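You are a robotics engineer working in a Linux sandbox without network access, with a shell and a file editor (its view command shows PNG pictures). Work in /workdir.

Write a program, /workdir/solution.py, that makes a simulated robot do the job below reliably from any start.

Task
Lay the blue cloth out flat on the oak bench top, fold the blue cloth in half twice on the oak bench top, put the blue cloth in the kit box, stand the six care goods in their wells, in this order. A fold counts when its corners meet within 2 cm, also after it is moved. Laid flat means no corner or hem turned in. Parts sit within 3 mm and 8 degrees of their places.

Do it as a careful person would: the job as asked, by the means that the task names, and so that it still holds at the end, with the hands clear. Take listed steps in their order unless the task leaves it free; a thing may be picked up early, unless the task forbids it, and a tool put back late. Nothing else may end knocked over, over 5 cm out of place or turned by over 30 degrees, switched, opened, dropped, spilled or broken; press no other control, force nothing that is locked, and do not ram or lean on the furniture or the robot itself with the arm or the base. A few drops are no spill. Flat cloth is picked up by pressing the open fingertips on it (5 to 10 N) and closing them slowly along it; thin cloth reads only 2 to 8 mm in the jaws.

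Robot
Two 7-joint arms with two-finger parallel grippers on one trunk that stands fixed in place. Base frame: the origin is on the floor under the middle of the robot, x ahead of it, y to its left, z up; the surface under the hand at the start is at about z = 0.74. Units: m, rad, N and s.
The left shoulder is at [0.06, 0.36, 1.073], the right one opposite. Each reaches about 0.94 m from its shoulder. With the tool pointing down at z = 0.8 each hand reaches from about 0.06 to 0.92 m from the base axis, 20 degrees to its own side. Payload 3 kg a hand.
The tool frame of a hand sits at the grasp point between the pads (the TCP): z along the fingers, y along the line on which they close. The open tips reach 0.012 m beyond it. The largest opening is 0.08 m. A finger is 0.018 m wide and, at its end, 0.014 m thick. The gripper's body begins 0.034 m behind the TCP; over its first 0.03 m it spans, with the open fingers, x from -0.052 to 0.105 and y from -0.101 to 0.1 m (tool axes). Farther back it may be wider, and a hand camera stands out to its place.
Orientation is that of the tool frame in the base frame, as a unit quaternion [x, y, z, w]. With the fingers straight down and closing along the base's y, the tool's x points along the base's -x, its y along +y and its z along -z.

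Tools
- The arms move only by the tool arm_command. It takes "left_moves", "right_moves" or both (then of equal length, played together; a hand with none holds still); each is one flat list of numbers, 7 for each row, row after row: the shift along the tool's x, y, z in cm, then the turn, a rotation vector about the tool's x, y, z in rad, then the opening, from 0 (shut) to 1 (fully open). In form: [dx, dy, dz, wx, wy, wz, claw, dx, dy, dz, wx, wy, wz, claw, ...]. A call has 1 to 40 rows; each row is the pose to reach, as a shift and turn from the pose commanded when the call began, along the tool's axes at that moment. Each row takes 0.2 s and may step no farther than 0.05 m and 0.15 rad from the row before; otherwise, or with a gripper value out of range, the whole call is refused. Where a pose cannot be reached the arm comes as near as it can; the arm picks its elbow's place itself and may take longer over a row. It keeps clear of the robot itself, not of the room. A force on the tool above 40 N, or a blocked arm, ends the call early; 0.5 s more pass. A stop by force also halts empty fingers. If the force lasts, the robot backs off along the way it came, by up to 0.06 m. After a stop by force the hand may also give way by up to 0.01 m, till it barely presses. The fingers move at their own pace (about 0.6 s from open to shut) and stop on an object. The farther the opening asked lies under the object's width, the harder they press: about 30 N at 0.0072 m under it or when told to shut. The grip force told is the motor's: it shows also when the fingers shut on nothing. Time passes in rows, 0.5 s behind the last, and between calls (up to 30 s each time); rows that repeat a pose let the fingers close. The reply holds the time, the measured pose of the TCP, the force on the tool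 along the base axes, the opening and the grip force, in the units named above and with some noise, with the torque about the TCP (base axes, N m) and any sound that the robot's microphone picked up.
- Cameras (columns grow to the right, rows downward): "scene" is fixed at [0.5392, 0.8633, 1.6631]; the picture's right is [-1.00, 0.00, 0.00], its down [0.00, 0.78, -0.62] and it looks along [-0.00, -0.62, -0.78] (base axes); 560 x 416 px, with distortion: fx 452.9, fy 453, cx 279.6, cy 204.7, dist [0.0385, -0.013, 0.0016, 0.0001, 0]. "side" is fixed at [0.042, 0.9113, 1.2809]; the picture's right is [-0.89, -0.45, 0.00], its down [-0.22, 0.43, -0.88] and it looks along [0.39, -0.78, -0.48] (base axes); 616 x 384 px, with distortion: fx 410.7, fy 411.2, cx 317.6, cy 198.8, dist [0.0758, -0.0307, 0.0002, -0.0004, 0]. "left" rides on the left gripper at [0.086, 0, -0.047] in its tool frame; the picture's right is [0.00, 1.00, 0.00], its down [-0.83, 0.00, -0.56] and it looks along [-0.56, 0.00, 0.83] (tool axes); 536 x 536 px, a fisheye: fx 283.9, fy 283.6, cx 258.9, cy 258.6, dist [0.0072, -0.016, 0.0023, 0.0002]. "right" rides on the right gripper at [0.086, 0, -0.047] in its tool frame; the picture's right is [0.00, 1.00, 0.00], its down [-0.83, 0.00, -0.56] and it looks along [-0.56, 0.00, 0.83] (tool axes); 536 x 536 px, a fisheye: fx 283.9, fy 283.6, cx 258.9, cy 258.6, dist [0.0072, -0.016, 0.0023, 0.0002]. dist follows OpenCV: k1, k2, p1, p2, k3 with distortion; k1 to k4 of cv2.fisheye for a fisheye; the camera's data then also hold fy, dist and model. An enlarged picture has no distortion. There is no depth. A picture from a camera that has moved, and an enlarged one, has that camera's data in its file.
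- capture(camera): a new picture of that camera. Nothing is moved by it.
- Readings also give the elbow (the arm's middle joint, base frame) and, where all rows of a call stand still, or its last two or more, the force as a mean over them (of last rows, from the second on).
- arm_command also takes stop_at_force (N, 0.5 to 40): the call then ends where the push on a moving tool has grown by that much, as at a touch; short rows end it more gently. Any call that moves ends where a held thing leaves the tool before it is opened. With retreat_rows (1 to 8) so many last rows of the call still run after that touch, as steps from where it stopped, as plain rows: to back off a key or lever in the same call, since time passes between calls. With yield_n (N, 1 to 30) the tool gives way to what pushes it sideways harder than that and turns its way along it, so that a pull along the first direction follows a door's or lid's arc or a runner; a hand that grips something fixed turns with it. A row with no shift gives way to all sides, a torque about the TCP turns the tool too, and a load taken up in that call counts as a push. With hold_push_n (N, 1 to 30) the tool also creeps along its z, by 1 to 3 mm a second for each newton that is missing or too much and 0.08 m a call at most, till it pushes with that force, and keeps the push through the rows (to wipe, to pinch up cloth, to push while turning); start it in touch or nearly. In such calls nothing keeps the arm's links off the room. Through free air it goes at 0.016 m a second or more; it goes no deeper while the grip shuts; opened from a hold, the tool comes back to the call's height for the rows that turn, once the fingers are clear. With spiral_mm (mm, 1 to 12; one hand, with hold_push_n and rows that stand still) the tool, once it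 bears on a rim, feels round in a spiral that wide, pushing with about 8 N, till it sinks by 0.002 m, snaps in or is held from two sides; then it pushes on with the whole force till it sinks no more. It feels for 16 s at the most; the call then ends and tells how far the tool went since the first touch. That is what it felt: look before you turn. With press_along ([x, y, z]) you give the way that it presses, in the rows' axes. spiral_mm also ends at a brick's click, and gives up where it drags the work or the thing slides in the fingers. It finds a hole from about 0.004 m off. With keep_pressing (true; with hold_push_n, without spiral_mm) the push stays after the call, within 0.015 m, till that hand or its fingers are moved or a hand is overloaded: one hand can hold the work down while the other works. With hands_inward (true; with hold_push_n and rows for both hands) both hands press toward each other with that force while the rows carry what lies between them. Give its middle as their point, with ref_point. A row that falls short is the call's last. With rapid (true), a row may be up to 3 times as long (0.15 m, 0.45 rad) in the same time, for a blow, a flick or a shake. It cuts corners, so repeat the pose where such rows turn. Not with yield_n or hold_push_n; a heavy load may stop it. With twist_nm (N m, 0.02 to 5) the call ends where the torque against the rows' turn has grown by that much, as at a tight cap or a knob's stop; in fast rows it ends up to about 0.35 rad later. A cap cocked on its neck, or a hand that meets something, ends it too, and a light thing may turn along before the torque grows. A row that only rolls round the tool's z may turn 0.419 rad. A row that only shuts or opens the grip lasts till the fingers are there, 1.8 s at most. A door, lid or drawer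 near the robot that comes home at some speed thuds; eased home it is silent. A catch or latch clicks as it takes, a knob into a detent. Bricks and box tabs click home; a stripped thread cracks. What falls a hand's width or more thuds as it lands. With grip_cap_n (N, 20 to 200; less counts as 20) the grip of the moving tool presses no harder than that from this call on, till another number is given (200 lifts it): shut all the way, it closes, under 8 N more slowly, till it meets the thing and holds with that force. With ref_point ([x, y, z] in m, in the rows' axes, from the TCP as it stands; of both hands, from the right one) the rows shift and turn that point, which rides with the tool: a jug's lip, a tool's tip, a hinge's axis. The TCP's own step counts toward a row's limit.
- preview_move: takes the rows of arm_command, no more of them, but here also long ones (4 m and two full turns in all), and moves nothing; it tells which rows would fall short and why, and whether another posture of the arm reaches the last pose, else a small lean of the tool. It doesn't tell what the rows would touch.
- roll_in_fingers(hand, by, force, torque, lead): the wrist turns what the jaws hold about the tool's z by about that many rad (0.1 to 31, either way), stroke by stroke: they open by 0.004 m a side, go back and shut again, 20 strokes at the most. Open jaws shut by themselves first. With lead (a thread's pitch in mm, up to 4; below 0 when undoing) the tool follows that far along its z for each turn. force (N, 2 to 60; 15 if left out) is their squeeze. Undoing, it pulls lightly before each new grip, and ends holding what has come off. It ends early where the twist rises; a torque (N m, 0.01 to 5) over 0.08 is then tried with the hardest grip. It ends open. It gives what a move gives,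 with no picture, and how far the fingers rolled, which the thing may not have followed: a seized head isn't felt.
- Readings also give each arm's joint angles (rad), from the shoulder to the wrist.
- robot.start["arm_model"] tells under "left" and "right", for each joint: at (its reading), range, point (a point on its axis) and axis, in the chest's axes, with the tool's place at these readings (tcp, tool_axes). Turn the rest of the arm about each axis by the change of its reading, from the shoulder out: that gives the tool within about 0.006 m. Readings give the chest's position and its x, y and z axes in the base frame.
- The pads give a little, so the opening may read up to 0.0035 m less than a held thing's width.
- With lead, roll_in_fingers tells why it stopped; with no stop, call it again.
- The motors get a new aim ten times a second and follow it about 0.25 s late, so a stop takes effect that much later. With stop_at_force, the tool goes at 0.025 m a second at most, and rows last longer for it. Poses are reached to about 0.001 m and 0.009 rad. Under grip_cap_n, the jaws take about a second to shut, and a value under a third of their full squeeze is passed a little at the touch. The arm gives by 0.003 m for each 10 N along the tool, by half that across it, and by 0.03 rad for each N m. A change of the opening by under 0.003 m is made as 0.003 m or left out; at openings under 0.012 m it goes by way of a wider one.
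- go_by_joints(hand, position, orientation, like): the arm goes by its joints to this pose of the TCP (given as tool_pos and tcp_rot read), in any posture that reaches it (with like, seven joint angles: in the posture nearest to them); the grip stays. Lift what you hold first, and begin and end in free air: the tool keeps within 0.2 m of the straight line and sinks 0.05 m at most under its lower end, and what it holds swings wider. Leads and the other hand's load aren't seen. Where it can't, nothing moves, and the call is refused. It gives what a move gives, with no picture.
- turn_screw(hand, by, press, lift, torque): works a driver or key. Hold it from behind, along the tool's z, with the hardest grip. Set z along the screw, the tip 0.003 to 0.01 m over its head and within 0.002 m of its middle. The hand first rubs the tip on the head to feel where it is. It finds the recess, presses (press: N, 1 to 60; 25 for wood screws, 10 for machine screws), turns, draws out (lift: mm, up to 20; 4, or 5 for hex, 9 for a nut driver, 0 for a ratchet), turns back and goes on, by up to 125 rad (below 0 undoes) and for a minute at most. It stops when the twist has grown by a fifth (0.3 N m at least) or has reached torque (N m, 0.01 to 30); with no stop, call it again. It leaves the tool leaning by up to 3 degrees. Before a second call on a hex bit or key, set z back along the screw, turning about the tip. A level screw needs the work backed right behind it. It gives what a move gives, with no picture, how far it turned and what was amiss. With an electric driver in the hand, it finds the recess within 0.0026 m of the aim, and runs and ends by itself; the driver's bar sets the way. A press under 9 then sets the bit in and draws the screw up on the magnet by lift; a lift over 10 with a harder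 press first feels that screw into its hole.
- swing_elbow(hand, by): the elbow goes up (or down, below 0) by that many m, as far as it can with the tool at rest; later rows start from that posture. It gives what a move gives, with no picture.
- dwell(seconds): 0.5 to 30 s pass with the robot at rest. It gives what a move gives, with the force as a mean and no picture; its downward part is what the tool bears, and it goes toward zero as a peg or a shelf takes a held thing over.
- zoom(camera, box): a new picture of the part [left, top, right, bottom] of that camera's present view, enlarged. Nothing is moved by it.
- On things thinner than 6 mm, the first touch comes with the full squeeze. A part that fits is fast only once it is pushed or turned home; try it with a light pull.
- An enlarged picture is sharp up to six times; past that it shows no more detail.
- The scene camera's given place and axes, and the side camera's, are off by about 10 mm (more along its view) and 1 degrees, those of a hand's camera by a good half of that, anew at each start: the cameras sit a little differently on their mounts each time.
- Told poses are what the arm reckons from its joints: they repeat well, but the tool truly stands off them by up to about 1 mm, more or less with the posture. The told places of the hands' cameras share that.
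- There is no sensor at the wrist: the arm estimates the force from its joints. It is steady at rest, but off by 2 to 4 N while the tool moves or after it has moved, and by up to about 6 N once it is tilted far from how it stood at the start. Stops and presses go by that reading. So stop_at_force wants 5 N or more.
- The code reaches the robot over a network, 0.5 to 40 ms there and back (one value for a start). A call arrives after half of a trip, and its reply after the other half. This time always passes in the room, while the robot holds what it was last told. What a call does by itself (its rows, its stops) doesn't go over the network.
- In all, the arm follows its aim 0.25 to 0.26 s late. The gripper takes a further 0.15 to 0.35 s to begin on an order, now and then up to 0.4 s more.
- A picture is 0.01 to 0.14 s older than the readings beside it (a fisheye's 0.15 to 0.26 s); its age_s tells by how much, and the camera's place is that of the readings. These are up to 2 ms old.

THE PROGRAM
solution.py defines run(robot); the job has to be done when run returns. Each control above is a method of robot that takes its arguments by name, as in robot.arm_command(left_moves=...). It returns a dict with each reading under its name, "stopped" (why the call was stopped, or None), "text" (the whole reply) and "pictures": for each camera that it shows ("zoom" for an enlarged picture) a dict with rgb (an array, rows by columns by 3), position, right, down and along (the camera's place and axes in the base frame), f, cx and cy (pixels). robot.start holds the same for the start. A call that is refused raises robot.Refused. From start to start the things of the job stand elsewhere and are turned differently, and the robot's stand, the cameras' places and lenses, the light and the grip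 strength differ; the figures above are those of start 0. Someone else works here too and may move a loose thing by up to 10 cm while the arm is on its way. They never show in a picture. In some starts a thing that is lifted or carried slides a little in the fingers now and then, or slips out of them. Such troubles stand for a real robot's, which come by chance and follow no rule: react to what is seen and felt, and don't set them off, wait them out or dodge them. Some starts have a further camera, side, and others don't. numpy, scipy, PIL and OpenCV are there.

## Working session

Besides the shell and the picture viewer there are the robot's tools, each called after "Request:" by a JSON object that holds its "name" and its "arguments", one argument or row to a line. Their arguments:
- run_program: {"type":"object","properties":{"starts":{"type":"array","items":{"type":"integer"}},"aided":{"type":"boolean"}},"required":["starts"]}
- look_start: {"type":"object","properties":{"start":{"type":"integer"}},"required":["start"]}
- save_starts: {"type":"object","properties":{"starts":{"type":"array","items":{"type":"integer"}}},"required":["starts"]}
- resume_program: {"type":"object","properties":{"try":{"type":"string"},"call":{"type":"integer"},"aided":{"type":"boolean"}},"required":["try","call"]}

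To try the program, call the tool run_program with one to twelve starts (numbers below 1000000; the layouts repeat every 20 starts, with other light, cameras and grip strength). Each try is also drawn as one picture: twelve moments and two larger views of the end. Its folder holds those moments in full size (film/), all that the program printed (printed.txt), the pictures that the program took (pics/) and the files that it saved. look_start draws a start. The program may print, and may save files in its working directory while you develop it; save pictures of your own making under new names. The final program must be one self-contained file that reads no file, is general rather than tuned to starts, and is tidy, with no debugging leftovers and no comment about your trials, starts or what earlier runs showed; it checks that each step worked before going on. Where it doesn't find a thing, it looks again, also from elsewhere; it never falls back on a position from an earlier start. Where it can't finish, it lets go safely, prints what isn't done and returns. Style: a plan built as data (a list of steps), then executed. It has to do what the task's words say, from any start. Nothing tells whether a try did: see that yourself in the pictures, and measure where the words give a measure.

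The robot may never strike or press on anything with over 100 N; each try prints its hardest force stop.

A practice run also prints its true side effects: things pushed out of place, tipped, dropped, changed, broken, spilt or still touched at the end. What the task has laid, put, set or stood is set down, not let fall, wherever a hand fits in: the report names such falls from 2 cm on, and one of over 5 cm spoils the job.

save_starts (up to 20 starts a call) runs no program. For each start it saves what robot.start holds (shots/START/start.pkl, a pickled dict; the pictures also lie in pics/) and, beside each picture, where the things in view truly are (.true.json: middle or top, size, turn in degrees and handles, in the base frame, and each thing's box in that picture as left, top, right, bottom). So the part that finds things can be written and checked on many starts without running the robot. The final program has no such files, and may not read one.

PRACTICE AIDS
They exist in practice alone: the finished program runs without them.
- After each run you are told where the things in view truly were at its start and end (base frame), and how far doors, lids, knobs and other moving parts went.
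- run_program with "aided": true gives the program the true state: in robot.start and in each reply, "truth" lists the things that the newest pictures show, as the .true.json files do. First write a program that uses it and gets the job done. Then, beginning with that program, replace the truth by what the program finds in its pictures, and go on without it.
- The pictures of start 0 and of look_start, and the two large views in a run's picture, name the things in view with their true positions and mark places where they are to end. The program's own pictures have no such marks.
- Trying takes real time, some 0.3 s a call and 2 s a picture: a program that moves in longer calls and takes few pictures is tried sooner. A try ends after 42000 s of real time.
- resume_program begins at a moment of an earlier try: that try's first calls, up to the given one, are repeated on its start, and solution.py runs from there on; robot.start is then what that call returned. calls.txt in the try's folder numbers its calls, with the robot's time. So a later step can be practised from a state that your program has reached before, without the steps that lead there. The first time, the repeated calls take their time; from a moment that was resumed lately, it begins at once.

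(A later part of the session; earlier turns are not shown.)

```bash
cd /workdir; cat src/f_goods.py
```

```text
# ---------------------------------------------------------------- handling the goods

HOVER_Z = 0.88
GENTLY = 0.025                  # m a row, with a good in the fingers
PITCHES = (0, -0.1, -0.2, -0.32, -0.45, -0.56, 0.15, 0.3, 0.45, 0.56)
YAWS = np.arange(-2.5, 2.51, 0.2)       # from the middle of the wrist's range

# span: of the good between the fingers; height: of the TCP over the floor; across: from the yaw to a lying good's axis
Hold = namedtuple("Hold", "good span height pitch across", defaults=(None,))


def standing_holds(good):
    """On the body, yet high enough for the fingertips to clear the box."""
    return [Hold(good, good.width, max(0.035, good.height - 0.030) + 0.007 * abs(pitch), pitch) for pitch in PITCHES]


def lying_holds(good):
    """By the sides, or by the ends."""
    return [Hold(good, good.height if quarter % 2 else good.width, max(good.width / 2, 0.0145) + 0.004 * abs(pitch),
                 pitch, quarter * np.pi / 2)
            for quarter, pitch in product(range(4), (0, -0.2, 0.2, -0.4, 0.35, -0.55, 0.45, -0.7))]


def raising_holds(good):
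    """A slanting hold on a lying good, and the same hold once the good stands: the hand leans as far as it can."""
    height = min(good.width / 2 + 0.009, 0.025)
    lying = np.arctan2(0.034, 0.052) + np.arcsin((height - 0.0015) / np.hypot(0.034, 0.052))
    upright = np.pi / 2 - lying - 0.05
    from_foot = max(0.105 * np.sin(upright) - 0.034 * np.cos(upright) + 0.003, 0.035)
    return Hold(good, good.width, height, -lying, 0.0), Hold(good, good.width, from_foot, upright)


def pose_for(hold, xy, floor, yaw):
    yaw = wrap(yaw, middle_yaw("right", xy))
    return pitched(xy, floor + hold.height, yaw, hold.pitch, min(hold.span + 0.016, FULL_GAP))


def comes_down_to(pose):
    return in_reach("right", pose) and in_reach("right", pose._replace(z=CLEAR_Z))


class Goods:
    """Picks the care goods up with the right hand and sets them down again."""

    def __init__(self, arms, room):
        self.arms, self.room = arms, room
        self.hold = None            # how the last good was gripped
        self.missed = []            # the poses in which a grip has failed since then

    def misses_like(self, pose):
        return sum(norm(np.subtract(pose, other)[:6] * [12, 12, 0, 0.5, 1, 1]) < 0.17 for other in self.missed)

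    def best_pose(self, options, xy, floor, axis=UP):
        """Of these holds and yaws for a good at xy, the roomiest and plainest: its pose, the hold and the room."""
        middle, posts = middle_yaw("right", xy), self.room.posts(but=options[0][0].good)
        posts = posts[(norm(posts[:, :2] - xy) < 0.16) & (np.abs(posts[:, 3] - floor) > 0.001)]
        rated = []
        for hold, yaw in options:
            pose = pose_for(hold, xy, floor, yaw)
            if comes_down_to(pose):
                free = clearance(pose, posts, self.arms.walls)
                cost = (0.012 * abs(hold.pitch) + 0.001 * abs(pose.yaw - middle + 0.6) + 0.2 * hold.span
                        + 0.004 * self.misses_like(pose) + 0.015 * np.abs(turned(axis[:2], -yaw)).min())
                rated.append((min(free, 0.012) - cost - (free < 0.001), pose, hold, free))
        if not rated:
            raise Trouble(f"no pose reaches the {options[0][0].good.name}")
        return max(rated, key=lambda option: option[0])[1:]

    def any_yaw(self, holds, xy, floor):
        return self.best_pose(list(product(holds, middle_yaw("right", xy) + YAWS)), xy, floor)

    def sight_pose(self, pose):
        """A hovering pose, as the given one is turned, with the camera as nearly over it as can be."""
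        hover = pose._replace(z=HOVER_Z)
        ahead = 0.13 * np.tan(max(pitch_of(pose) - 0.1, 0.0))
        offset = rotation_of(hover).apply(CAMERA_ON_TOOL)[:2] + ahead * unit(pose.yaw)
        for share in (1.0, 0.7, 0.4):
            moved = shifted(hover, -share * offset)
            if in_reach("right", moved) and clearance(moved, self.room.bystanders, self.arms.walls) > 0.015:
                return moved
        return hover

    def find(self, good):
        """Looks at the good from close by, aslant and from above, and tells how it stands or lies."""
        arms, room = self.arms, self.room
        for _ in range(3):
            room.overview(good)
            pose, *_ = self.any_yaw(standing_holds(good), room.goods[good], max(room.floors_at(room.goods[good])))
            arms.reach(pose._replace(z=CLEAR_Z), rest=1)
            aslant = arms.look("right")
            unseen = room.look_for_goods([aslant], [good])
            xy = room.goods[good]
            if not unseen and norm(xy - xy_of(pose)) < 0.03:
                arms.go({"right": [self.sight_pose(shifted(pose, xy - xy_of(pose)))]}, rest=1)
                placement = locate([aslant, arms.look("right")], good, xy, room.floors_at(xy), room.by_box(xy))
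                if placement.fit > 0.3:
                    room.goods[good] = middle_of_good(good, placement)[:2]
                    return placement
            self.missed.append(pose)
        raise Trouble(f"the {good.name} was not where it had been seen")

    def hover_over(self, good, placement, pose):
        """Brings the open fingers just over the good; returns the pose, moved to where the good is seen from there."""
        arms = self.arms
        ends = placement.foot[2] + np.array([0, good.height]) * placement.axis[2]
        over = pose._replace(z=ends.max() + good.width / 2 * norm(placement.axis[:2]) + TIP + 0.014)
        if abs(pose.yaw - arms.pose("right").yaw) > 0.6:
            arms.reach(over, rest=1)
        else:
            arms.go({"right": arms.route("right", over)[1:]}, rest=1)
        seen = fit_level([Silhouette(arms.look("right"), good, middle_of_good(good, placement))], placement)
        along, across = turned((seen.foot - placement.foot)[:2], -pose.yaw)
        sure = 1.0 if stands(placement) else 0.5
        if seen.fit < 0.6 * sure * placement.fit or np.hypot(along * sure, across) > 0.01:
            raise Trouble(f"the {good.name} was not where it had been seen")
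        return shifted(pose, turned((0.7 * along * sure ** 2, 0.7 * across), pose.yaw))

    def grip(self, placement, pose, hold):
        arms = self.arms
        self.missed.append(pose)
        pose = self.hover_over(hold.good, placement, pose)
        if stands(placement):
            arms.go({"right": [pose]}, step=0.012, rest=1)
        elif self.lower(pose, arms.pose("right").z) > max(0.006, 0.4 * hold.good.width):
            raise Trouble(f"the fingers do not fit round the {hold.good.name}")
        else:
            arms.move({"right": [pose._replace(z=max(pose.z, arms.pose("right").z + 0.002))]})
        arms.set_gap(["right"], 0.0)
        self.hold = hold
        self.check_hold()
        self.missed = []
        arms.go({"right": [arms.pose("right")._replace(z=CLEAR_Z)]}, step=GENTLY)
        self.check_hold()

    def pick(self, good, placement):
        """Picks the good up as it stands or lies; one that leans, by its sides and nearer its upper end."""
        middle, slope = middle_of_good(good, placement), placement.axis[2]
        if stands(placement):
            pose, hold, free = self.any_yaw(standing_holds(good), middle[:2], placement.foot[2])
        else:
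            point = middle + 0.3 * good.height * slope * placement.axis
            holds = [hold for hold in lying_holds(good) if abs(slope) < 0.2 or hold.span == good.width]
            options = [(hold, heading(placement.axis) - hold.across + askew) for hold in holds
                       for askew in ((0, -0.2, 0.2, -0.4, 0.4) if hold.span == good.width else (0,))]
            pose, hold, free = self.best_pose(options, point[:2], self.room.floor_under(good, point), placement.axis)
        if free < (0.001 if stands(placement) else -0.004):
            raise Trouble(f"there is no room round the {good.name}")
        self.grip(placement, pose, hold)

    def is_holding(self):
        arms = self.arms
        return self.hold and arms.asked_gap["right"] == 0 and -0.007 < arms.gap("right") - self.hold.span < 0.004

    def check_hold(self):
        if not self.is_holding():
            raise Trouble(f"the {self.hold.good.name} is not in the fingers")

    def lower(self, pose, from_z):
        """Lowers the hand towards the pose until something touches; returns how high above the pose that was."""
        arms = self.arms
        arms.go({"right": [pose._replace(z=from_z)]}, step=GENTLY, rest=1)
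        arms.go({"right": [pose._replace(z=from_z)]})
        arms.move({"right": [pose._replace(z=pose.z - 0.001)]}, step=0.0025, rest=1, stop_at_force=6)
        return arms.pose("right").z - pose.z

    def release(self):
        arms, hold = self.arms, self.hold
        pose = arms.pose("right")._replace(gap=min(hold.span + 0.016, FULL_GAP))
        if self.room.clearance(pose, but=hold.good) < 0.003:
            pose = pose._replace(gap=hold.span + 0.009)
        arms.set_gap(["right"], pose.gap)
        arms.go({"right": [pose._replace(z=pose.z + 0.04)]}, step=0.015)
        arms.go({"right": [pose._replace(z=CLEAR_Z)]})
        self.room.goods[hold.good] = xy_of(pose)

    def set_down(self, pose):
        """Carries the held good there, lowers it onto the bench and lets go."""
        pose = pose._replace(z=pose.z - 0.002, gap=0.0)
        self.arms.reach(pose._replace(z=CLEAR_Z), step=GENTLY)
        self.check_hold()
        if self.lower(pose, pose.z + 0.04) > 0.008:
            self.lower(pose, self.arms.pose("right").z + 0.002)
        self.check_hold()
        self.release()

    def set_aside(self):
        """Sets the held good down beside the box, out of the cloth's way."""
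        room = self.room
        spots = np.array(list(product(np.arange(room.edges[0] + 0.05, room.edges[1] - 0.12, 0.01),
                                      np.arange(room.edges[2] + 0.13, room.bay[1] + 0.02, 0.01))))
        xy = self.freest(spots[(norm(spots - room.bay) > 0.15) & (np.abs(norm(spots - SHOULDER["right"][:2]) - 0.55) < 0.19)])
        self.set_down(self.any_yaw([self.hold], xy, BENCH_Z)[0])

    def freest(self, spots):
        """Of these spots, one with room round it."""
        room = self.room
        if not len(spots):
            raise Trouble("there is no free spot in reach")
        posts = room.posts(but=self.hold.good)
        free = (norm(spots[:, None] - posts[:, :2]) - posts[:, 2] + 0.04 * (posts[:, 3] <= BOX_TOP_Z)).min(1)
        return spots[np.argmax(np.minimum(free, 0.10) + 0.3 * np.minimum(spots[:, 0] - room.edges[0], 0.10)
                               + 0.1 * np.minimum(norm(spots - room.bay), 0.22)
                               - 0.02 * norm(spots - room.wells[self.hold.good]))]

    def set_in_the_open(self, yaws):
        """Sets the held good down left of the box, far out, where the hand can lean most; yaws are from the way out."""
        room, shoulder = self.room, SHOULDER["right"][:2]
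        for radius in (0.76, 0.72, 0.68, 0.62, 0.55):
            spots = shoulder + radius * unit(np.arange(0.3, 0.85, 0.05)).T
            xy = self.freest(spots[(spots[:, 0] < room.edges[1] - 0.15) & (spots[:, 1] > room.bay[1])])
            options = [(self.hold, heading(xy - shoulder) + yaw) for yaw in yaws]
            if any(comes_down_to(pose_for(hold, xy, BENCH_Z, yaw)) for hold, yaw in options):
                return self.set_down(self.best_pose(options, xy, BENCH_Z)[0])
        raise Trouble("there is no free spot in reach")

    def raise_up(self, good, placement):
        """Stands a fallen good up; if it does not lie right for that, only lays it down so that it does."""
        lying, upright = raising_holds(good)
        xy = (placement.foot + upright.height * placement.axis)[:2]
        pose = pose_for(lying, xy, BENCH_Z, heading(placement.axis))
        outward = unit(heading(xy - SHOULDER["right"][:2]))
        if (not self.room.by_box(xy) and placement.axis[:2] @ outward < -0.5 and comes_down_to(pose)
                and self.room.clearance(pose, but=good) > 0.001 and self.misses_like(pose) < 2):
            self.grip(placement, pose, lying)
            self.hold = upright
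            self.set_in_the_open((0, -0.4, 0.4))
        else:
            self.pick(good, placement)
            self.set_in_the_open([np.pi + turn - self.hold.across for turn in (-0.5, -0.65)])

    def aim_at_well(self, good):
        """Looks at the well and at the good in the fingers; returns the pose that seats the good."""
        arms, room = self.arms, self.room
        for attempt in range(4):
            pose = self.any_yaw([self.hold], room.wells[good], WELL_FLOOR_Z)[0]._replace(gap=0.0)
            arms.reach(self.sight_pose(pose)._replace(z=CLEAR_Z + 0.08 * (attempt % 2)), step=GENTLY, rest=1)
            self.check_hold()
            view, foot = arms.look("right"), arms.pose("right")[:3] - self.hold.height * UP
            moved, held = room.follow_box(view), fit_slide(view, good, foot)
            if held.fit < 0.55:
                raise Trouble(f"the {good.name} has shifted in the fingers")
            if moved is not None and moved < 0.01 and attempt % 2 == 0:
                return shifted(pose, room.wells[good] - xy_of(pose), max(foot[2] - held.foot[2] - 0.003, 0.0))
        raise Trouble(f"the well of the {good.name} is not to be seen")

    def seat(self, good):
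        """Stands the held good in its well, feeling for it if the foot meets the rim."""
        arms = self.arms
        pose = self.aim_at_well(good)
        if self.room.clearance(pose._replace(gap=good.width + 0.009), but=good) < 0.0005:
            raise Trouble(f"there is no room round the well of the {good.name}")
        arms.go({"right": [pose._replace(z=CLEAR_Z)]}, step=GENTLY)
        bottom = pose.z - 0.001
        self.lower(pose._replace(z=bottom), bottom + INSERT_Z - WELL_FLOOR_Z + 0.026)
        for attempt in range(5):
            self.check_hold()
            here = arms.pose("right")
            if here.z - bottom < 0.009:
                self.release()
                self.room.seated.add(good)
                return
            if here.z - bottom < 0.024 and attempt % 2 == 0:
                down = rotation_of(here).inv().apply(-UP)
                arms.move({"right": [here]}, rest=1, hold_push_n=10, spiral_mm=4, press_along=[float(v) for v in down])
            else:
                self.lower(here._replace(z=bottom), here.z + 0.002)
        raise Trouble(f"the {good.name} did not go into its well")

    def clear_away(self, good):
        """Sets the good aside if it is in the cloth's way."""
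        room = self.room
        if good not in room.goods or self.hold and self.hold.good == good:
            room.overview(good)
        if room.in_cloths_way(room.goods[good]):
            self.pick(good, self.find(good))
            self.set_aside()

    def stand_in_well(self, good):
        room = self.room
        for _ in range(5):
            if good in room.seated:
                return
            placement = self.find(good)
            if not stands(placement):
                self.raise_up(good, placement)
            elif norm(room.goods[good] - room.wells[good]) < 0.007 and placement.foot[2] < INSERT_Z - 0.008:
                room.seated.add(good)
            else:
                self.pick(good, placement)
                return self.seat(good)
        raise Trouble(f"the {good.name} does not stay upright")

    def check_all(self):
        """Looks into the box once more, from two sides: no well may be empty and no good elsewhere."""
        room = self.room
        middle = room.wells_middle()
        views = [room.look_down(middle + [shift, 0], 0.0, 0.28) for shift in (0.03, -0.11)]
        empty = [find_wells(view, middle - 0.12, middle + 0.12)[:, :2] for view in views]
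        for good, well in room.wells.items():
            xy = find_good(views, good, room.edges)
            if all((norm(wells - well) < 0.006).any() for wells in empty) or xy is not None and norm(xy - well) > 0.04:
                room.seated.discard(good)
        if len(room.seated) < len(GOODS):
            raise Trouble("not every good stands in its well")

    def let_go(self):
        """Rises, and sets what the fingers hold down on the bench: beside the box, else wherever the hand is."""
        arms = self.arms
        if arms.asked_gap["right"] == 0 and arms.pose("right").z < 0.81 and self.missed:
            arms.set_gap(["right"], self.missed[-1].gap)
        arms.move({"right": [arms.pose("right")._replace(z=max(arms.pose("right").z, CLEAR_Z))]}, step=GENTLY)
        for put_down in (self.set_aside, self.set_down_here):
            if self.hold and arms.asked_gap["right"] == 0 and arms.gap("right") > 0.005:
                with suppress(Trouble):
                    put_down()

    def set_down_here(self):
        self.lower(self.arms.pose("right")._replace(z=BENCH_Z + self.hold.height), CLEAR_Z)
        self.release()
```

```bash
cd /workdir; cat src/a_core.py src/b_bench.py
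```

```text
"""Spread a cloth, fold it twice, put it in the kit box and stand six care goods in their wells."""
from collections import Counter, namedtuple
from contextlib import suppress
from functools import partial
from itertools import chain, permutations, product

import cv2
import numpy as np
from scipy.optimize import least_squares, minimize
from scipy.spatial.transform import Rotation

HANDS = ("left", "right")
SHOULDER = {"left": np.array([0.06, 0.36, 1.073]), "right": np.array([0.06, -0.36, 1.073])}
SIDE = {"left": 1, "right": -1}
UPPER_ARM, FOREARM = 0.3266, 0.3928
ELBOW_KINKS = (0.2554, 0.2116)  # how far these two stand off the arm's line when the joints read 0
BENCH_Z = 0.74
TIP = 0.012                     # the fingertips reach this far beyond the TCP
FULL_GAP = 0.08
CLEAR_Z = 0.90                  # a TCP this high passes over everything on the bench
CAMERA_ON_TOOL = np.array([0.086, 0.0, -0.047])

# yaw: the way the hand's camera faces; lean: the way the fingers point (rad); gap: jaw opening
Pose = namedtuple("Pose", "x y z yaw lean_x lean_y gap", defaults=(0.0, 0.0, 0.0, FULL_GAP))


class Trouble(Exception):
    """A motion or a step did not come out as planned."""


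# ---------------------------------------------------------------- geometry

def unit(angle):
    return np.array([np.cos(angle), np.sin(angle)])


def heading(v):
    return float(np.arctan2(v[1], v[0]))


def norm(v):
    return np.linalg.norm(v, axis=-1)


def wrap(angle, centre=0.0, period=2 * np.pi):
    return (angle - centre + period / 2) % period - period / 2 + centre


def turned(v, angle):
    return np.asarray(v) @ np.array([unit(angle), unit(angle + np.pi / 2)])


def at_height(xy, z):
    xy = np.asarray(xy, float)
    return np.concatenate([xy, np.broadcast_to(z, xy.shape[:-1])[..., None]], -1)


def xy_of(pose):
    return np.array(pose[:2])


def shifted(pose, by, dz=0.0):
    return pose._replace(x=pose.x + by[0], y=pose.y + by[1], z=pose.z + dz)


def rotation_of(pose):
    return (Rotation.from_rotvec([pose.lean_y, -pose.lean_x, 0])
            * Rotation.from_euler("z", pose.yaw) * Rotation.from_quat([0, 1, 0, 0]))


def middle_yaw(hand, xy):
    """The yaw at which the last joint is in the middle of its range."""
    return heading(np.asarray(xy) - SHOULDER[hand][:2]) - SIDE[hand] * np.pi / 4


def wrist_of(hand, pose):
    """From the shoulder to the wrist, with the elbow up."""
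    along = rotation_of(pose).apply([0, 0, 1])
    flange = np.array(pose[:3]) - 0.21 * along - SHOULDER[hand]
    outward = at_height(unit(heading(flange)), 0.0)
    outward -= along * (outward @ along)
    return flange - 0.088 * outward / norm(outward)


def posture(hand, pose):
    """The joint angles for a pose, with the elbow over the line from the shoulder to the hand; rough if it leans aside."""
    def angle(a, b, opposite):
        return np.arccos(np.clip((a * a + b * b - opposite ** 2) / (2 * a * b), -1, 1))

    wrist, outward = wrist_of(hand, pose), heading(xy_of(pose) - SHOULDER[hand][:2])
    shoulder = np.arctan2(wrist[:2] @ unit(outward), wrist[2]) - angle(UPPER_ARM, norm(wrist), FOREARM) - ELBOW_KINKS[0]
    elbow = np.pi - angle(UPPER_ARM, FOREARM, norm(wrist)) + sum(ELBOW_KINKS)
    return [-SIDE[hand] * outward, shoulder, 0, elbow, 0, np.pi - shoulder - elbow - unit(outward) @ pose[4:6],
            SIDE[hand] * (pose.yaw - outward)]


def in_reach(hand, pose):
    return (0.222 < norm(wrist_of(hand, pose)) < 0.70 and abs(pose.yaw - middle_yaw(hand, pose[:2])) < 2.65
            and posture(hand, pose)[5] > -0.55)


def within_reach(hand, pose):
    """The pose, leant towards or away from the shoulder as little as it takes to reach it."""
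    outward = unit(heading(xy_of(pose) - SHOULDER[hand][:2]))
    for lean in sorted(np.arange(-0.7, 0.9, 0.05), key=abs):
        leant = pose._replace(lean_x=pose.lean_x + lean * outward[0], lean_y=pose.lean_y + lean * outward[1])
        if 0.235 < norm(wrist_of(hand, leant)) < 0.69:
            return leant
    return pose


def arm_balls(hand, pose):
    """Balls that cover a hand and its forearm, as rows of x, y, z and radius."""
    on_tool = np.array([(0, y, -0.065, 0.04) for y in np.linspace(-0.07, 0.07, 5)]
                       + [(x, 0, -0.055, 0.027) for x in (-0.028, 0.05, 0.085)]
                       + [(0, 0, z, 0.055) for z in (-0.13, -0.17, -0.21, -0.25)])
    wrist = wrist_of(hand, pose)
    sag = np.sqrt(max(0.365 ** 2 - norm(wrist / 2) ** 2, 0.0))
    forearm = SHOULDER[hand] + np.linspace(wrist, 0.45 * wrist + [0, 0, sag], 8)
    return np.vstack([np.c_[rotation_of(pose).apply(on_tool[:, :3]) + pose[:3], on_tool[:, 3]],
                      at_height(forearm, 0.075)])


def room_between(a, b):
    """The least room between two sets of balls."""
    return (norm(a[:, None, :3] - b[:, :3]) - a[:, 3:] - b[:, 3]).min()


def pitched(xy, z, yaw, pitch, gap=FULL_GAP):
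    """A pose whose fingers lean about the line on which they close; above 0 away from the camera."""
    return Pose(*xy, z, yaw, *(pitch * unit(yaw)), gap)


def pitch_of(pose):
    return float(unit(pose.yaw) @ pose[4:6])


def hand_points(pose):
    """Points over the underside of a hand: fingers, body and camera."""
    fingers = [(x, side * (pose.gap / 2 + t * thick), z) for x in (-0.009, 0.009) for side in (-1, 1)
               for t in (0, 0.5, 1) for z, thick in ((TIP, 0.014), (-0.008, 0.014), (-0.022, 0.026))]
    body = list(product(np.linspace(-0.033, 0.033, 5), np.linspace(-0.103, 0.103, 14), [-0.034]))
    stalks = list(product([-0.052, 0.066, 0.085, 0.105], [-0.025, 0, 0.025], [-0.034]))
    wrist = [(*(0.06 * unit(a)), -0.12) for a in np.arange(8) * np.pi / 4]
    return rotation_of(pose).apply(fingers + body + stalks + wrist) + pose[:3]


def clearance(pose, posts, walls):
    """The least room between a hand and the walls or upright posts (rows of x, y, radius, top)."""
    points = hand_points(pose)
    room = np.maximum(norm(points[:, None, :2] - posts[:, :2]) - posts[:, 2], points[:, 2:] - posts[:, 3])
    return min(room.min(initial=1.0), walls[0] - points[:, 0].max(), points[:, 1].min() - walls[1],
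               points[:, 2].min(where=np.arange(len(points)) >= 36, initial=1.0) - BENCH_Z)


def camera_place(pose):
    return rotation_of(pose).apply(CAMERA_ON_TOOL) + pose[:3]


def view_pose(hand, xy, yaw, height, lean=0.3):
    """The pose that puts the hand's camera at this height as nearly over xy as it gets, looking nearly straight down."""
    pose = pitched((0, 0), 0, yaw, -lean)
    x, y, z = at_height(xy, BENCH_Z + height) - camera_place(pose)
    pose = pose._replace(x=x, y=y, z=z)
    outward = unit(heading(xy_of(pose) - SHOULDER[hand][:2]))
    nearby = (shifted(pose, by * outward) for by in sorted(np.arange(-0.7, 0.3, 0.01), key=abs))
    return next((near for near in nearby if 0.25 < norm(wrist_of(hand, near)) < 0.67), pose)


# ---------------------------------------------------------------- cameras

OAK = np.array([190.0, 155.0, 110.0])


def balanced(rgb):
    """The picture, smoothed a little and scaled so that the bench top has its usual colour."""
    image = cv2.GaussianBlur(np.asarray(rgb, np.float32), (0, 0), 0.7)
    r, g, b = np.moveaxis(image, -1, 0)
    oak = (r > 50) & (r > g) & (g > 1.08 * b) & (r > 1.25 * b)
    gain = OAK / np.median(image[oak], axis=0) if oak.sum() > 500 else 1.0
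    return (image * gain).astype(np.float32)


def warmth(colour):
    """About 0.26 on oak, near 0 on grey things, below 0 on blue ones."""
    return (colour[..., 0] - colour[..., 2]) / (colour[..., 0] + colour[..., 2] + 10)


def largest_blob(mask):
    _, labels, stats, _ = cv2.connectedComponentsWithStats(mask.astype(np.uint8))
    return labels == 1 + np.argmax(stats[1:, cv2.CC_STAT_AREA]) if len(stats) > 1 else labels > 0


def outlines(mask, low, grain):
    """The outer outlines of a plan's mask, as places, with their areas."""
    found = cv2.findContours(mask.astype(np.uint8), cv2.RETR_EXTERNAL, cv2.CHAIN_APPROX_NONE)[0]
    return [(c[:, 0, ::-1] * grain + low, cv2.contourArea(c) * grain ** 2) for c in found]


class View:
    """A picture of a hand's fisheye camera, with the means to go between pixels and places."""

    def __init__(self, picture, mount=np.zeros(6)):
        self.picture = picture
        self.colour = balanced(picture["rgb"])
        self.hsv = cv2.cvtColor(self.colour, cv2.COLOR_RGB2HSV)
        self.focal = np.array([picture["f"], picture.get("fy", picture["f"])])
        self.centre = np.array([picture["cx"], picture["cy"]])
        self.lens = np.r_[picture["dist"][::-1], 1.0]
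        self.remount(mount)

    def remount(self, mount):
        """Corrects the told camera place by a shift and a turn, both in the camera's axes."""
        told = np.array([self.picture[k] for k in ("right", "down", "along")], float).T
        self.origin = np.array(self.picture["position"], float) + told @ mount[:3]
        self.axes = told @ Rotation.from_rotvec(mount[3:]).as_matrix()

    def pixels(self, points):
        d = (np.asarray(points, float) - self.origin) @ self.axes
        r = np.maximum(norm(d[..., :2]), 1e-9)
        angle = np.minimum(np.arctan2(r, d[..., 2]), 1.5)
        bent = angle * np.polyval(self.lens, angle ** 2)
        return self.centre + self.focal * d[..., :2] * (bent / r)[..., None]

    def rays(self, pixels):
        d = (np.asarray(pixels, float) - self.centre) / self.focal
        bent = np.maximum(norm(d), 1e-9)
        angle = bent
        for _ in range(5):
            angle = bent / np.polyval(self.lens, angle ** 2)
        return at_height(d * (np.sin(angle) / bent)[..., None], np.cos(angle)) @ self.axes.T

    def places(self, pixels, z):
        """Where the rays of these pixels meet the level plane at height z."""
        rays = self.rays(pixels)
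        return self.origin[:2] + rays[..., :2] * (z - self.origin[2]) / np.minimum(rays[..., 2:], -1e-3)

    def sample(self, image, points):
        """The values of an image-sized array at a two-dimensional array of points."""
        uv = self.pixels(points).astype(np.float32)
        return cv2.remap(image, uv[..., 0], uv[..., 1], cv2.INTER_LINEAR)

    def plan(self, low, high, z, grain):
        """The level plane at height z seen from above: cell [i, j] lies at low + grain * (i, j)."""
        grid = np.meshgrid(*(np.arange(a, b, grain) for a, b in zip(low, high)), indexing="ij")
        return self.sample(self.colour, at_height(np.stack(grid, -1), z))


# ---------------------------------------------------------------- arms

class Arms:
    """Moves the hands through poses given in the base frame and keeps the latest readings."""

    def __init__(self, robot):
        self.robot = robot
        self.readings = dict(robot.start)
        self.asked_gap = {h: FULL_GAP if self.gap(h) > FULL_GAP / 2 else 0.0 for h in HANDS}
        self.mount = {h: np.zeros(6) for h in HANDS}
        self.walls = (np.inf, -np.inf)          # x of the wall ahead, y of the wall on the right

    def call(self, control, **arguments):
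        try:
            reply = getattr(self.robot, control)(**arguments)
        except self.robot.Refused as refusal:
            raise Trouble(f"{control} was refused: {refusal}")
        self.readings.update(reply)
        return reply

    def gap(self, hand):
        return float(self.readings[hand + "_opening"])

    def force(self, hand):
        return np.array(self.readings[hand + "_force"], float)

    def pose(self, hand):
        position = self.readings[hand + "_tool_pos"]
        rotation = Rotation.from_quat(self.readings[hand + "_tcp_rot"])
        along = rotation.apply([0, 0, 1])
        lean = unit(heading(along)) * np.arctan2(norm(along[:2]), -along[2])
        upright = Rotation.from_rotvec([-lean[1], lean[0], 0]) * rotation
        yaw = wrap(heading(upright.apply([-1, 0, 0])), middle_yaw(hand, position[:2]))
        return Pose(*position, yaw, *lean, self.asked_gap[hand])

    def span(self):
        return norm(xy_of(self.pose("left")) - xy_of(self.pose("right")))

    def look(self, hand):
        return View(self.call("capture", camera=hand)["pictures"][hand], self.mount[hand])

    def rows(self, hand, poses):
        now = self.pose(hand)
        back = rotation_of(now).inv()
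        return [round(float(v), 5) for p in poses
                for v in (*back.apply(np.subtract(p[:3], now[:3])) * 100,
                          *(back * rotation_of(p)).as_rotvec(), np.clip(p.gap / FULL_GAP, 0, 1))]

    def move(self, ways, step=0.045, lead=0, rest=0, **options):
        """Takes each hand through its list of poses, together. Returns why it stopped, or None."""
        last = {h: self.pose(h) for h in ways}
        paths = {h: [last[h]] * lead for h in ways}
        for i in range(max(map(len, ways.values()))):
            goal = {h: way[min(i, len(way) - 1)] for h, way in ways.items()}
            change = {h: np.subtract(goal[h], last[h]) for h in ways}
            count = int(np.ceil(max(max(norm(c[:3]) / step, norm(c[3:6]) / 0.13) for c in change.values())))
            if count == 0 and (i == 0 or any(c[6] for c in change.values())):
                count = 1
            for h in ways:
                paths[h] += [Pose(*(last[h] + change[h] * (k + 1) / count))._replace(gap=goal[h].gap)
                             for k in range(count)]
            last = goal
        paths = {h: path + path[-1:] * rest for h, path in paths.items()}
        rows = 40 if all(np.ptp([p.yaw for p in path]) < 2.6 for path in paths.values()) else 20
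        for i in range(0, max(map(len, paths.values())), rows):
            part = {h: path[i:i + rows] for h, path in paths.items()}
            reply = self.call("arm_command", **{h + "_moves": self.rows(h, part[h]) for h in ways}, **options)
            self.asked_gap.update({h: part[h][-1].gap for h in ways})
            if reply["stopped"]:
                return reply["stopped"]
        return None

    def go(self, ways, within=0.015, **options):
        """Like move, but the hands have to arrive."""
        stopped = self.move(ways, **options)
        if stopped:
            raise Trouble(f"stopped on the way: {stopped}")
        for hand, way in ways.items():
            miss = np.subtract(self.pose(hand), way[-1])
            if norm(miss[:3]) > within or norm(miss[3:6]) > 10 * within:
                raise Trouble(f"the {hand} hand fell short")

    def route(self, hand, goal):
        """Up, off the walls, round the shoulder rather than past it, and down to the goal."""
        def inside(pose):
            return pose._replace(x=min(pose.x, self.walls[0] - 0.14), y=max(pose.y, self.walls[1] + 0.14))

        start, end = (p._replace(z=max(p.z, CLEAR_Z)) for p in (self.pose(hand), goal))
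        half = Pose(*np.add(inside(start), inside(end)) / 2)._replace(gap=goal.gap)
        out = [xy_of(p) - SHOULDER[hand][:2] for p in (half, start, end)]
        detour = max(0.0, min(0.36, (norm(out[1]) + norm(out[2])) / 2) - norm(out[0]))
        return [start, inside(start), shifted(half, unit(heading(out[0])) * detour), inside(end), end, goal]

    def travel(self, goals, **options):
        self.go({h: self.route(h, goal) for h, goal in goals.items()}, **options)

    def reach(self, goal, **options):
        """Takes the right hand there. Beside the wall it turns first, by its joints: turning on the way swings the elbow out."""
        start, inside = self.route("right", goal)[:2]
        turn = goal.yaw - middle_yaw("right", goal[:2]) - inside.yaw + middle_yaw("right", inside[:2])
        if self.has_strayed("right") or abs(turn) > 0.6 and self.walls[1] > SHOULDER["right"][1] - 0.3:
            inside = inside._replace(z=max(inside.z, CLEAR_Z + 0.04))
            self.go({"right": [start, inside]}, **options)
            self.by_joints("right", inside._replace(yaw=inside.yaw + turn))
        self.travel({"right": goal}, **options)

    def has_strayed(self, hand):
        """Whether the elbow is off to one side."""
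        return abs(self.readings[hand + "_joint angles"][2]) > 0.45

    def by_joints(self, hand, pose):
        with suppress(Trouble):
            self.call("go_by_joints", hand=hand, position=[float(v) for v in pose[:3]],
                      orientation=rotation_of(pose).as_quat().tolist(), like=[float(v) for v in posture(hand, pose)])

    def look_from(self, hand, poses):
        """A picture of this hand's camera, once the hands are at about these poses, high over the bench."""
        self.travel(poses, within=0.06, rest=1)
        view = self.look(hand)
        for moved in filter(self.has_strayed, poses):
            self.by_joints(moved, self.pose(moved))
        return view

    def park_left(self):
        if norm(np.subtract(self.pose("left"), parked("left"))[:4]) > 0.05:
            self.travel({"left": parked("left")}, within=0.06)

    def part_hands(self):
        """Moves the hands up and away from each other, as far as they will go."""
        across = unit(heading(xy_of(self.pose("left")) - xy_of(self.pose("right")))) + [0, 1]
        for hand in HANDS * 2:
            self.move({hand: [shifted(self.pose(hand), 0.02 * SIDE[hand] * across, 0.03)]})

    def set_gap(self, hands, gap, **options):
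        self.move({h: [self.pose(h)._replace(gap=gap)] for h in hands}, **options)


def parked(hand):
    return Pose(0.56, 0.38 * SIDE[hand], 1.02)


# ---------------------------------------------------------------- the bench, and the cameras' mounts

OUTWARD = np.array([[-1.0, 0.0], [1.0, 0.0], [0.0, -1.0], [0.0, 1.0]])     # near, far, right, left edge


def rough_edges(views):
    """How far the oak top extends along each outward direction."""
    extents = []
    for view in views:
        rows, columns = np.nonzero(largest_blob(warmth(view.colour) > 0.16))
        if len(rows) > 2000:
            places = view.places(np.c_[columns, rows], BENCH_Z)
            places = places[norm(places - view.origin[:2]) < 0.7]
            extents.append(np.percentile(places @ OUTWARD.T, 99.9, axis=0))
    if len(extents) < 4:
        raise Trouble("the bench top is not in view")
    return np.sort(extents, axis=0)[-2]


def edge_pixels(view, edges, k):
    """Pixels that lie on one edge of the bench top."""
    out, along = OUTWARD[k], OUTWARD[3 if k < 2 else 1]
    low, high = (-edges[2], edges[3]) if k < 2 else (-edges[0], edges[1])
    across = edges[k] + np.arange(-0.04, 0.04, 0.0005)
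    points = np.arange(low + 0.02, high - 0.02, 0.005)[:, None, None] * along + across[:, None] * out
    strip = view.sample(view.colour, at_height(points, BENCH_Z))
    drop = -cv2.Sobel(cv2.GaussianBlur(strip[..., 0] - strip[..., 2], (0, 0), 2), -1, 1, 0)
    at = 20 + np.argmax(drop[:, 20:-20], axis=1)
    line = np.arange(len(at))
    pixels = view.pixels(at_height(points[line, at], BENCH_Z))
    near = norm(points[line, at] - view.origin[:2]) < 2.2 * (view.origin[2] - BENCH_Z)
    good = ((warmth(strip[line, at - 16]) > 0.18) & (warmth(strip[line, at + 16]) < 0.12)
            & (norm(pixels - view.centre) < 0.53 * len(view.colour)) & near
            & (pixels.min(1) > 8) & (pixels.max(1) < len(view.colour) - 8)
            & (view.origin[:2] @ out < edges[k] - 0.02))
    return pixels[good]


def calibrate(views):
    """The error of each hand camera's mount, and the bench's edges, from views at several yaws."""
    edges = rough_edges([v for hand in HANDS for v in views[hand]])
    seen = [(view, k, edge_pixels(view, edges, k)) for hand in HANDS for view in views[hand] for k in range(4)]

    def misses(x):
        for hand, mount in zip(HANDS, x[:12].reshape(2, 6)):
            for view in views[hand]:
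                view.remount(mount)
        outward = OUTWARD @ np.array([unit(x[16]), unit(x[16] + np.pi / 2)])
        off = [x[:12] / 0.01]
        for view, k, pixels in seen:
            normal = at_height(outward[k] * (view.origin[2] - BENCH_Z), x[12 + k] - view.origin[:2] @ outward[k])
            off.append(view.rays(pixels) @ normal * view.focal[0] / norm(normal))
        return np.concatenate(off)

    x = start = np.r_[np.zeros(12), edges, 0.0]
    for tolerance in (6.0, 1.5, 0.5):
        x = least_squares(misses, x, bounds=(start - 0.05, start + 0.05), loss="cauchy", f_scale=tolerance,
                          x_scale=0.01).x
    if np.median(np.abs(misses(x))) > 1.0:
        raise Trouble("the bench's edges do not agree between the views")
    return dict(zip(HANDS, x[:12].reshape(2, 6))), x[12:16] * [-1, 1, -1, 1]
```

```bash
cd /workdir; cat src/e_room.py src/h_plan.py; cat mock2.py
```

```text
# ---------------------------------------------------------------- what is where

BAY_FROM_WELLS = 0.145          # from the middle of the wells to the middle of the cloth's compartment
BAY_SIDE = 0.182
BOX_TOP_Z = 0.766


class Room:
    """The bench, the box, the goods and the bystanders, as last seen."""

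    def __init__(self, arms):
        self.arms = arms
        self.edges = None           # near x, far x, right y, left y
        self.wells = {}             # good -> place of its well
        self.bay = None             # middle of the cloth's compartment
        self.goods = {}             # good -> place
        self.seated = set()
        self.bystanders = np.zeros((0, 4))
        self.work = None            # middle of the square on which the cloth is worked

    def survey(self):
        """Looks over the bench with both hands, and calibrates their cameras on its edges."""
        arms = self.arms
        views = {h: [arms.look(h)] for h in HANDS}
        for x, y, yaw, height in ((0.54, 0.30, 0.0, 0.42), (0.62, 0.24, np.pi / 2, 0.29), (0.53, 0.26, np.pi, 0.39)):
            arms.travel({h: view_pose(h, (x, y * SIDE[h]), -SIDE[h] * yaw, height) for h in HANDS}, rest=1)
            for h in HANDS:
                views[h].append(arms.look(h))
        arms.mount, self.edges = calibrate(views)
        arms.walls = (self.edges[1] + 0.005, self.edges[2] - 0.005)
        views = views["left"] + views["right"]
        self.measure_box(self.find_box(views[4:]))
        self.look_for_goods(views)
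        self.bystanders = self.find_bystanders(views)
        left_of_box = self.bay[1] + BAY_SIDE / 2 + 0.055 + CLOTH_SIDE / 2
        self.work = np.array([max(self.edges[0] + 0.04 + CLOTH_SIDE / 2, 0.55), max(left_of_box, 0.08)])

    def look_down(self, xy, yaw, height, lean=0.3):
        """A picture of the right hand's camera from over this place."""
        self.arms.reach(view_pose("right", xy, yaw, height, lean), within=0.06, rest=1)
        return self.arms.look("right")

    def find_box(self, views):
        """Roughly where the wells are, in these views or else in closer ones."""
        closer = (self.look_down((self.edges[0] + x, y), 0.0, 0.27) for y in (-0.4, -0.2, 0.0) for x in (0.2, 0.35))
        for view in chain(views, closer):
            wells = find_wells(view, self.edges[[0, 2]], self.edges[[1, 3]], 0.001)
            if len(wells) >= 4:
                return np.median(wells[:, :2], axis=0)
        raise Trouble("the wells are not in view")

    def measure_box(self, around):
        """Looks at the wells from several sides, which also refines the right camera's mount."""
        arms, views, sightings = self.arms, [], []
        arms.park_left()
        for yaw, back in ((np.pi, 0.0), (np.pi / 2, 0.0), (0.0, 0.0), (0.0, 0.07), (np.pi / 4, 0.02), (2.3, 0.04)):
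            arms.reach(pitched(around - back * unit(yaw), 0.91, yaw, 0), within=0.06, rest=1)
            view = arms.look("right")
            wells = find_wells(view, around - 0.22, around + 0.22)
            if len(wells) == len(GOODS):
                around = wells[:, :2].mean(0)
                views.append(view)
                sightings.append(wells)
            if len(views) == 4:
                break
        if len(views) < 3:
            raise Trouble("the six wells were not seen from several sides")
        arms.mount["right"], places = refine_mount(views, sightings, arms.mount["right"])
        self.wells = dict(zip(sorted(GOODS, key=lambda good: good.width), places))
        across = np.linalg.svd(places - places.mean(0))[2][1]
        bays = places.mean(0) + BAY_FROM_WELLS * np.array([across, -across])
        colours = sum(warmth(view.sample(view.colour, at_height(bays[None], BENCH_Z))[0]) for view in views)
        self.bay = bays[np.argmin(colours)]

    def find_bystanders(self, views, grain=0.005):
        """Posts round whatever hides the oak from every view, besides the cloth, the box and the goods."""
        low, high = self.edges[[0, 2]] + 0.02, self.edges[[1, 3]] - 0.02
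        plans = np.array([view.plan(low, high, BENCH_Z, grain) for view in views])
        oak = (warmth(plans) > 0.12) & (warmth(plans) < 0.42)
        blue = (warmth(plans) < -0.12) & (plans[..., 1] > plans[..., 0])
        disc = cv2.getStructuringElement(cv2.MORPH_ELLIPSE, (9, 9))
        cloth = cv2.dilate((~oak.any(0) & (blue.sum(0) > 1)).astype(np.uint8), disc)
        hidden = cv2.morphologyEx((~oak.any(0) & (cloth == 0)).astype(np.uint8), cv2.MORPH_OPEN, disc)
        known = np.array([self.bay, self.wells_middle(), *self.goods.values()])
        rims = [rim[::2] for rim, _ in outlines(hidden, low, grain) if norm(rim.mean(0) - known).min() > 0.08]
        return np.array([[*xy, 0.006, BENCH_Z + 0.10] for rim in rims for xy in rim]).reshape(-1, 4)

    def wells_middle(self):
        return np.mean(list(self.wells.values()), axis=0)

    def box_heading(self):
        return heading(self.wells_middle() - self.bay)

    def follow_box(self, view, least=1):
        """Moves the box, as remembered, onto the empty wells in this view. Returns how far, or None if too few show."""
        seen = find_wells(view, self.wells_middle() - 0.2, self.wells_middle() + 0.2)
        empty = [good for good in GOODS if good not in self.seated]
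        known = np.array([self.wells[good] for good in empty]).reshape(-1, 2)
        alike = np.abs(seen[:, 2:] - [good.width + WELL_PLAY for good in empty]) < 0.003
        options = []
        for (i, k), turn in product(np.argwhere(alike), np.arange(-0.6, 0.61, 0.02)):
            moved = turned(known - known[k], turn) + seen[i, :2]
            near = alike * np.maximum(0.005 - norm(seen[:, None, :2] - moved), 0)
            change = 0.01 * norm(moved - known).mean() + 0.005 * abs(turn)
            options.append((near.sum() - change, turn, np.argwhere(near > 0).tolist()))
        _, turn, pairs = max(options, default=(0, 0, []))
        if len(pairs) < least:
            return None
        now, before = (places[index, :2] for places, index in zip((seen, known), np.transpose(pairs)))

        def follow(xy):
            return turned(xy - before.mean(0), turn) + now.mean(0)

        self.bay = follow(self.bay)
        self.wells = {good: follow(xy) for good, xy in self.wells.items()}
        self.wells.update({empty[k]: seen[i, :2] for i, k in pairs})
        self.goods.update({good: self.wells[good] for good in self.seated})
        return norm(now - before).max()

    def look_at_box(self):
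        """Finds the box again while its wells are empty."""
        for yaw, height in ((np.pi / 2, 0.26), (0.0, 0.36), (np.pi, 0.36)):
            if self.follow_box(self.look_down(self.wells_middle(), yaw, height), least=4) is not None:
                return
        raise Trouble("the box is not to be seen")

    def look_for_goods(self, views, goods=GOODS):
        """Updates the places of the goods that these views show; returns those that they don't."""
        found = {good: find_good(views, good, self.edges) for good in goods}
        self.goods.update({good: xy for good, xy in found.items() if xy is not None})
        return [good for good, xy in found.items() if xy is None]

    def overview(self, good):
        """Looks for the loose goods from high up, and from elsewhere too, until this one has been seen."""
        near, (_, y) = self.edges[0], self.wells_middle()
        last = self.goods.get(good, self.bay)
        self.arms.park_left()
        for xy, yaw, height in (((max(near + 0.22, 0.5), y + 0.05), 0.0, 0.37), ((near + 0.25, y + 0.3), 0.0, 0.37),
                                (last - [0.08, 0], 0.0, 0.26), ((near + 0.15, y + 0.1), np.pi / 2, 0.37),
                                (last + [0, 0.08], np.pi / 2, 0.26), ((near + 0.3, y - 0.05), np.pi, 0.37)):
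            view = self.look_down(xy, yaw, height, 0.4)
            if good not in self.look_for_goods([view], [g for g in GOODS if g not in self.seated]):
                return
        raise Trouble(f"the {good.name} is not to be seen")

    def beyond_box(self, xy):
        """How far outside the box's rim that is; below 0 inside."""
        along, across = turned(xy - self.bay, -self.box_heading())
        return max(abs(across), -along, along - 0.11) - 0.097

    def by_box(self, xy):
        """Whether a fallen good there may rest on the box, or lean on it."""
        return self.beyond_box(xy) < 0.03

    def floors_at(self, xy):
        """The heights on which a good may stand about there."""
        in_bay = (xy - self.bay) @ unit(self.box_heading()) < BAY_SIDE / 2
        inside = [BENCH_Z + 0.005, BENCH_Z + 0.012] if in_bay else [WELL_FLOOR_Z, INSERT_Z]
        return [BENCH_Z] * int(self.beyond_box(xy) > -0.008) + inside * int(self.beyond_box(xy) < 0.003)

    def floor_under(self, good, point):
        """The height down to which the fingers may go at this point on the axis of a fallen good."""
        posts = self.posts(but=good)
        tops = posts[(norm(posts[:, :2] - point[:2]) < 0.015) & (posts[:, 3] < point[2] + 0.004), 3]
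        seen = point[2] - good.width / 2 + 0.002
        raised = self.by_box(point[:2]) and seen > tops.max(initial=BENCH_Z) + 0.005
        return seen if raised else tops.max(initial=BENCH_Z)

    def posts(self, but=None):
        """Everything that stands on the bench, as upright posts."""
        rows = [[*xy, good.width / 2, BENCH_Z + good.height + 0.004 * (good in self.seated)]
                for good, xy in self.goods.items() if good != but]
        for u, v in product(np.arange(-0.09, 0.201, 0.01), np.arange(-0.09, 0.091, 0.01)):
            rim = max(-u, abs(v), u - 0.11) > 0.085
            if rim or u > 0.085:
                rows.append([*(self.bay + turned((u, v), self.box_heading())), 0.006, BOX_TOP_Z if rim else INSERT_Z])
        return np.concatenate([rows, self.bystanders])

    def clearance(self, pose, but=None):
        posts = self.posts(but)
        return clearance(pose, posts[norm(posts[:, :2] - xy_of(pose)) < 0.16], self.arms.walls)

    def goods_clearance(self, pose):
        posts = self.posts()
        return clearance(pose, posts[posts[:, 3] > BOX_TOP_Z], self.arms.walls)

    def in_cloths_way(self, xy):
        """Whether a good there would stand on the work square, or between it and the box."""
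        return xy[1] > self.work[1] - 0.26 or (abs(xy[0] - self.bay[0]) < 0.12 and xy[1] > self.bay[1] - 0.09)



# ---------------------------------------------------------------- the plan

# undo: how to let go after a failure; back: how many steps earlier to begin again; vital: later steps depend on it
Step = namedtuple("Step", "name action undo tries back vital", defaults=(3, 0, True))


def make_plan(arms):
    room = Room(arms)
    goods, cloth = Goods(arms, room), Cloth(arms, room)
    spreader, folder = Spreader(cloth), Folder(cloth)
    return [
        Step("look over the bench", room.survey, arms.part_hands),
        *[Step(f"get the {good.name} out of the cloth's way", partial(goods.clear_away, good), goods.let_go,
               tries=5, vital=False) for good in GOODS],
        Step("lay the cloth out flat", spreader.spread, cloth.let_go, tries=2),
        Step("fold the cloth in half", folder.fold_first, cloth.let_go, tries=6, back=1),
        Step("fold the cloth in half again", folder.fold_second, cloth.let_go, tries=6, back=2),
        Step("bring the cloth's corners together", folder.neaten, cloth.let_go, tries=6, back=3),
        Step("put the cloth in the kit box", folder.stow, cloth.let_go, tries=5, back=4),
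        *[Step(f"stand the {good.name} in its well", partial(goods.stand_in_well, good), goods.let_go,
               tries=5, vital=False) for good in GOODS],
        Step("have every good in its well", goods.check_all, goods.let_go, tries=4, back=len(GOODS), vital=False),
        Step("have the cloth still folded in the box", partial(folder.check_stowed, 0.015), arms.part_hands,
             tries=2, vital=False),
    ]


def execute(plan):
    """Takes the steps in their order, repeating those that fail. Returns the names of those not done."""
    failures, done, index = Counter(), set(), 0
    while index < len(plan):
        step = plan[index]
        try:
            step.action()
            done.add(index)
            index += 1
        except Trouble as trouble:
            print(f"could not {step.name}: {trouble}")
            with suppress(Trouble):
                step.undo()
            failures[index] += 1
            done -= set(range(index - step.back, index + 1)) if step.vital else {index}
            if failures[index] < step.tries:
                index -= step.back
            elif step.vital:
                break
            else:
                failures[index] = 0
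                index += 1
    return [step.name for index, step in enumerate(plan) if index not in done]


def run(robot):
    arms = Arms(robot)
    left_undone = execute(make_plan(arms))
    with suppress(Trouble):
        arms.travel({hand: parked(hand) for hand in HANDS})
    print("not done: " + "; ".join(left_undone) if left_undone else "the job is done")
from mock import *
import traceback
S.found=lambda *a:None; rng=np.random.default_rng(0)
for sid in range(20):
    R,a,room=world(sid); T=true(sid); G=S.Goods(a,room); pos={g:S.Placement(S.at_height(T[g.name]['centre'][:2],.74),S.UP,.9) for g in S.GOODS}
    room.goods={g:p.foot[:2].copy() for g,p in pos.items()}
    order=sorted(S.GOODS,key=lambda g:g.width); W={g:room.bay+[(-.055,0,.055)[k%3],-.145+(-.025,.025)[k//3]] for k,g in enumerate(order)}; room.wells=W
    room.look_for_goods=lambda v,goods=None:[]; room.follow_box=lambda v,least=1:0.; S.Silhouette=lambda *a:None
    S.locate=lambda v,g,xy,f,m:pos[g]; S.fit_level=lambda s,p:p; S.fit_slide=lambda v,g,f:S.Placement(f,S.UP,.8)
    a.gap=lambda h:(G.hold.span if G.hold else .03) if a.asked_gap[h]==0 else a.asked_gap[h]
    cmd=R.arm_command
    def cmd2(**k): k.pop('stop_at_force',None); return cmd(**k)
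    R.arm_command=cmd2; rel=G.release; n=[0]
    def release():
        p=a.pose('right'); h=G.hold; rel(); n[0]+=1
        if h.across is None: pos[h.good]=S.Placement(S.at_height(p[:2],.74),S.UP,.9)
        else: ax=S.at_height(S.unit(p.yaw+h.across),0); pos[h.good]=S.Placement(S.at_height(p[:2],.74+h.good.width/2)-ax*h.good.height/2,ax,.9)
    G.release=release; out=[]
    for f in (G.clear_away,G.stand_in_well):
        for g in S.GOODS:
            R.tag=f.__name__[:3]+g.name[:3]
            if f==G.stand_in_well and rng.random()<.3: pos[g]=S.Placement(S.at_height(room.goods[g],.74+g.width/2),S.at_height(S.unit(rng.uniform(0,6.3)),0),.9); R.tag+='L'
            try: f(g)
            except S.Trouble as e: out.append((R.tag,str(e)))
    worst={}
    for t,h,p,wd in R.bad: worst[t,h]=(p,wd)
    print(sid,getattr(R,'joints',0),n[0],len(room.seated),out,worst,{k:round(v,3) for k,v in R.near.items() if v<.028},flush=True)
```

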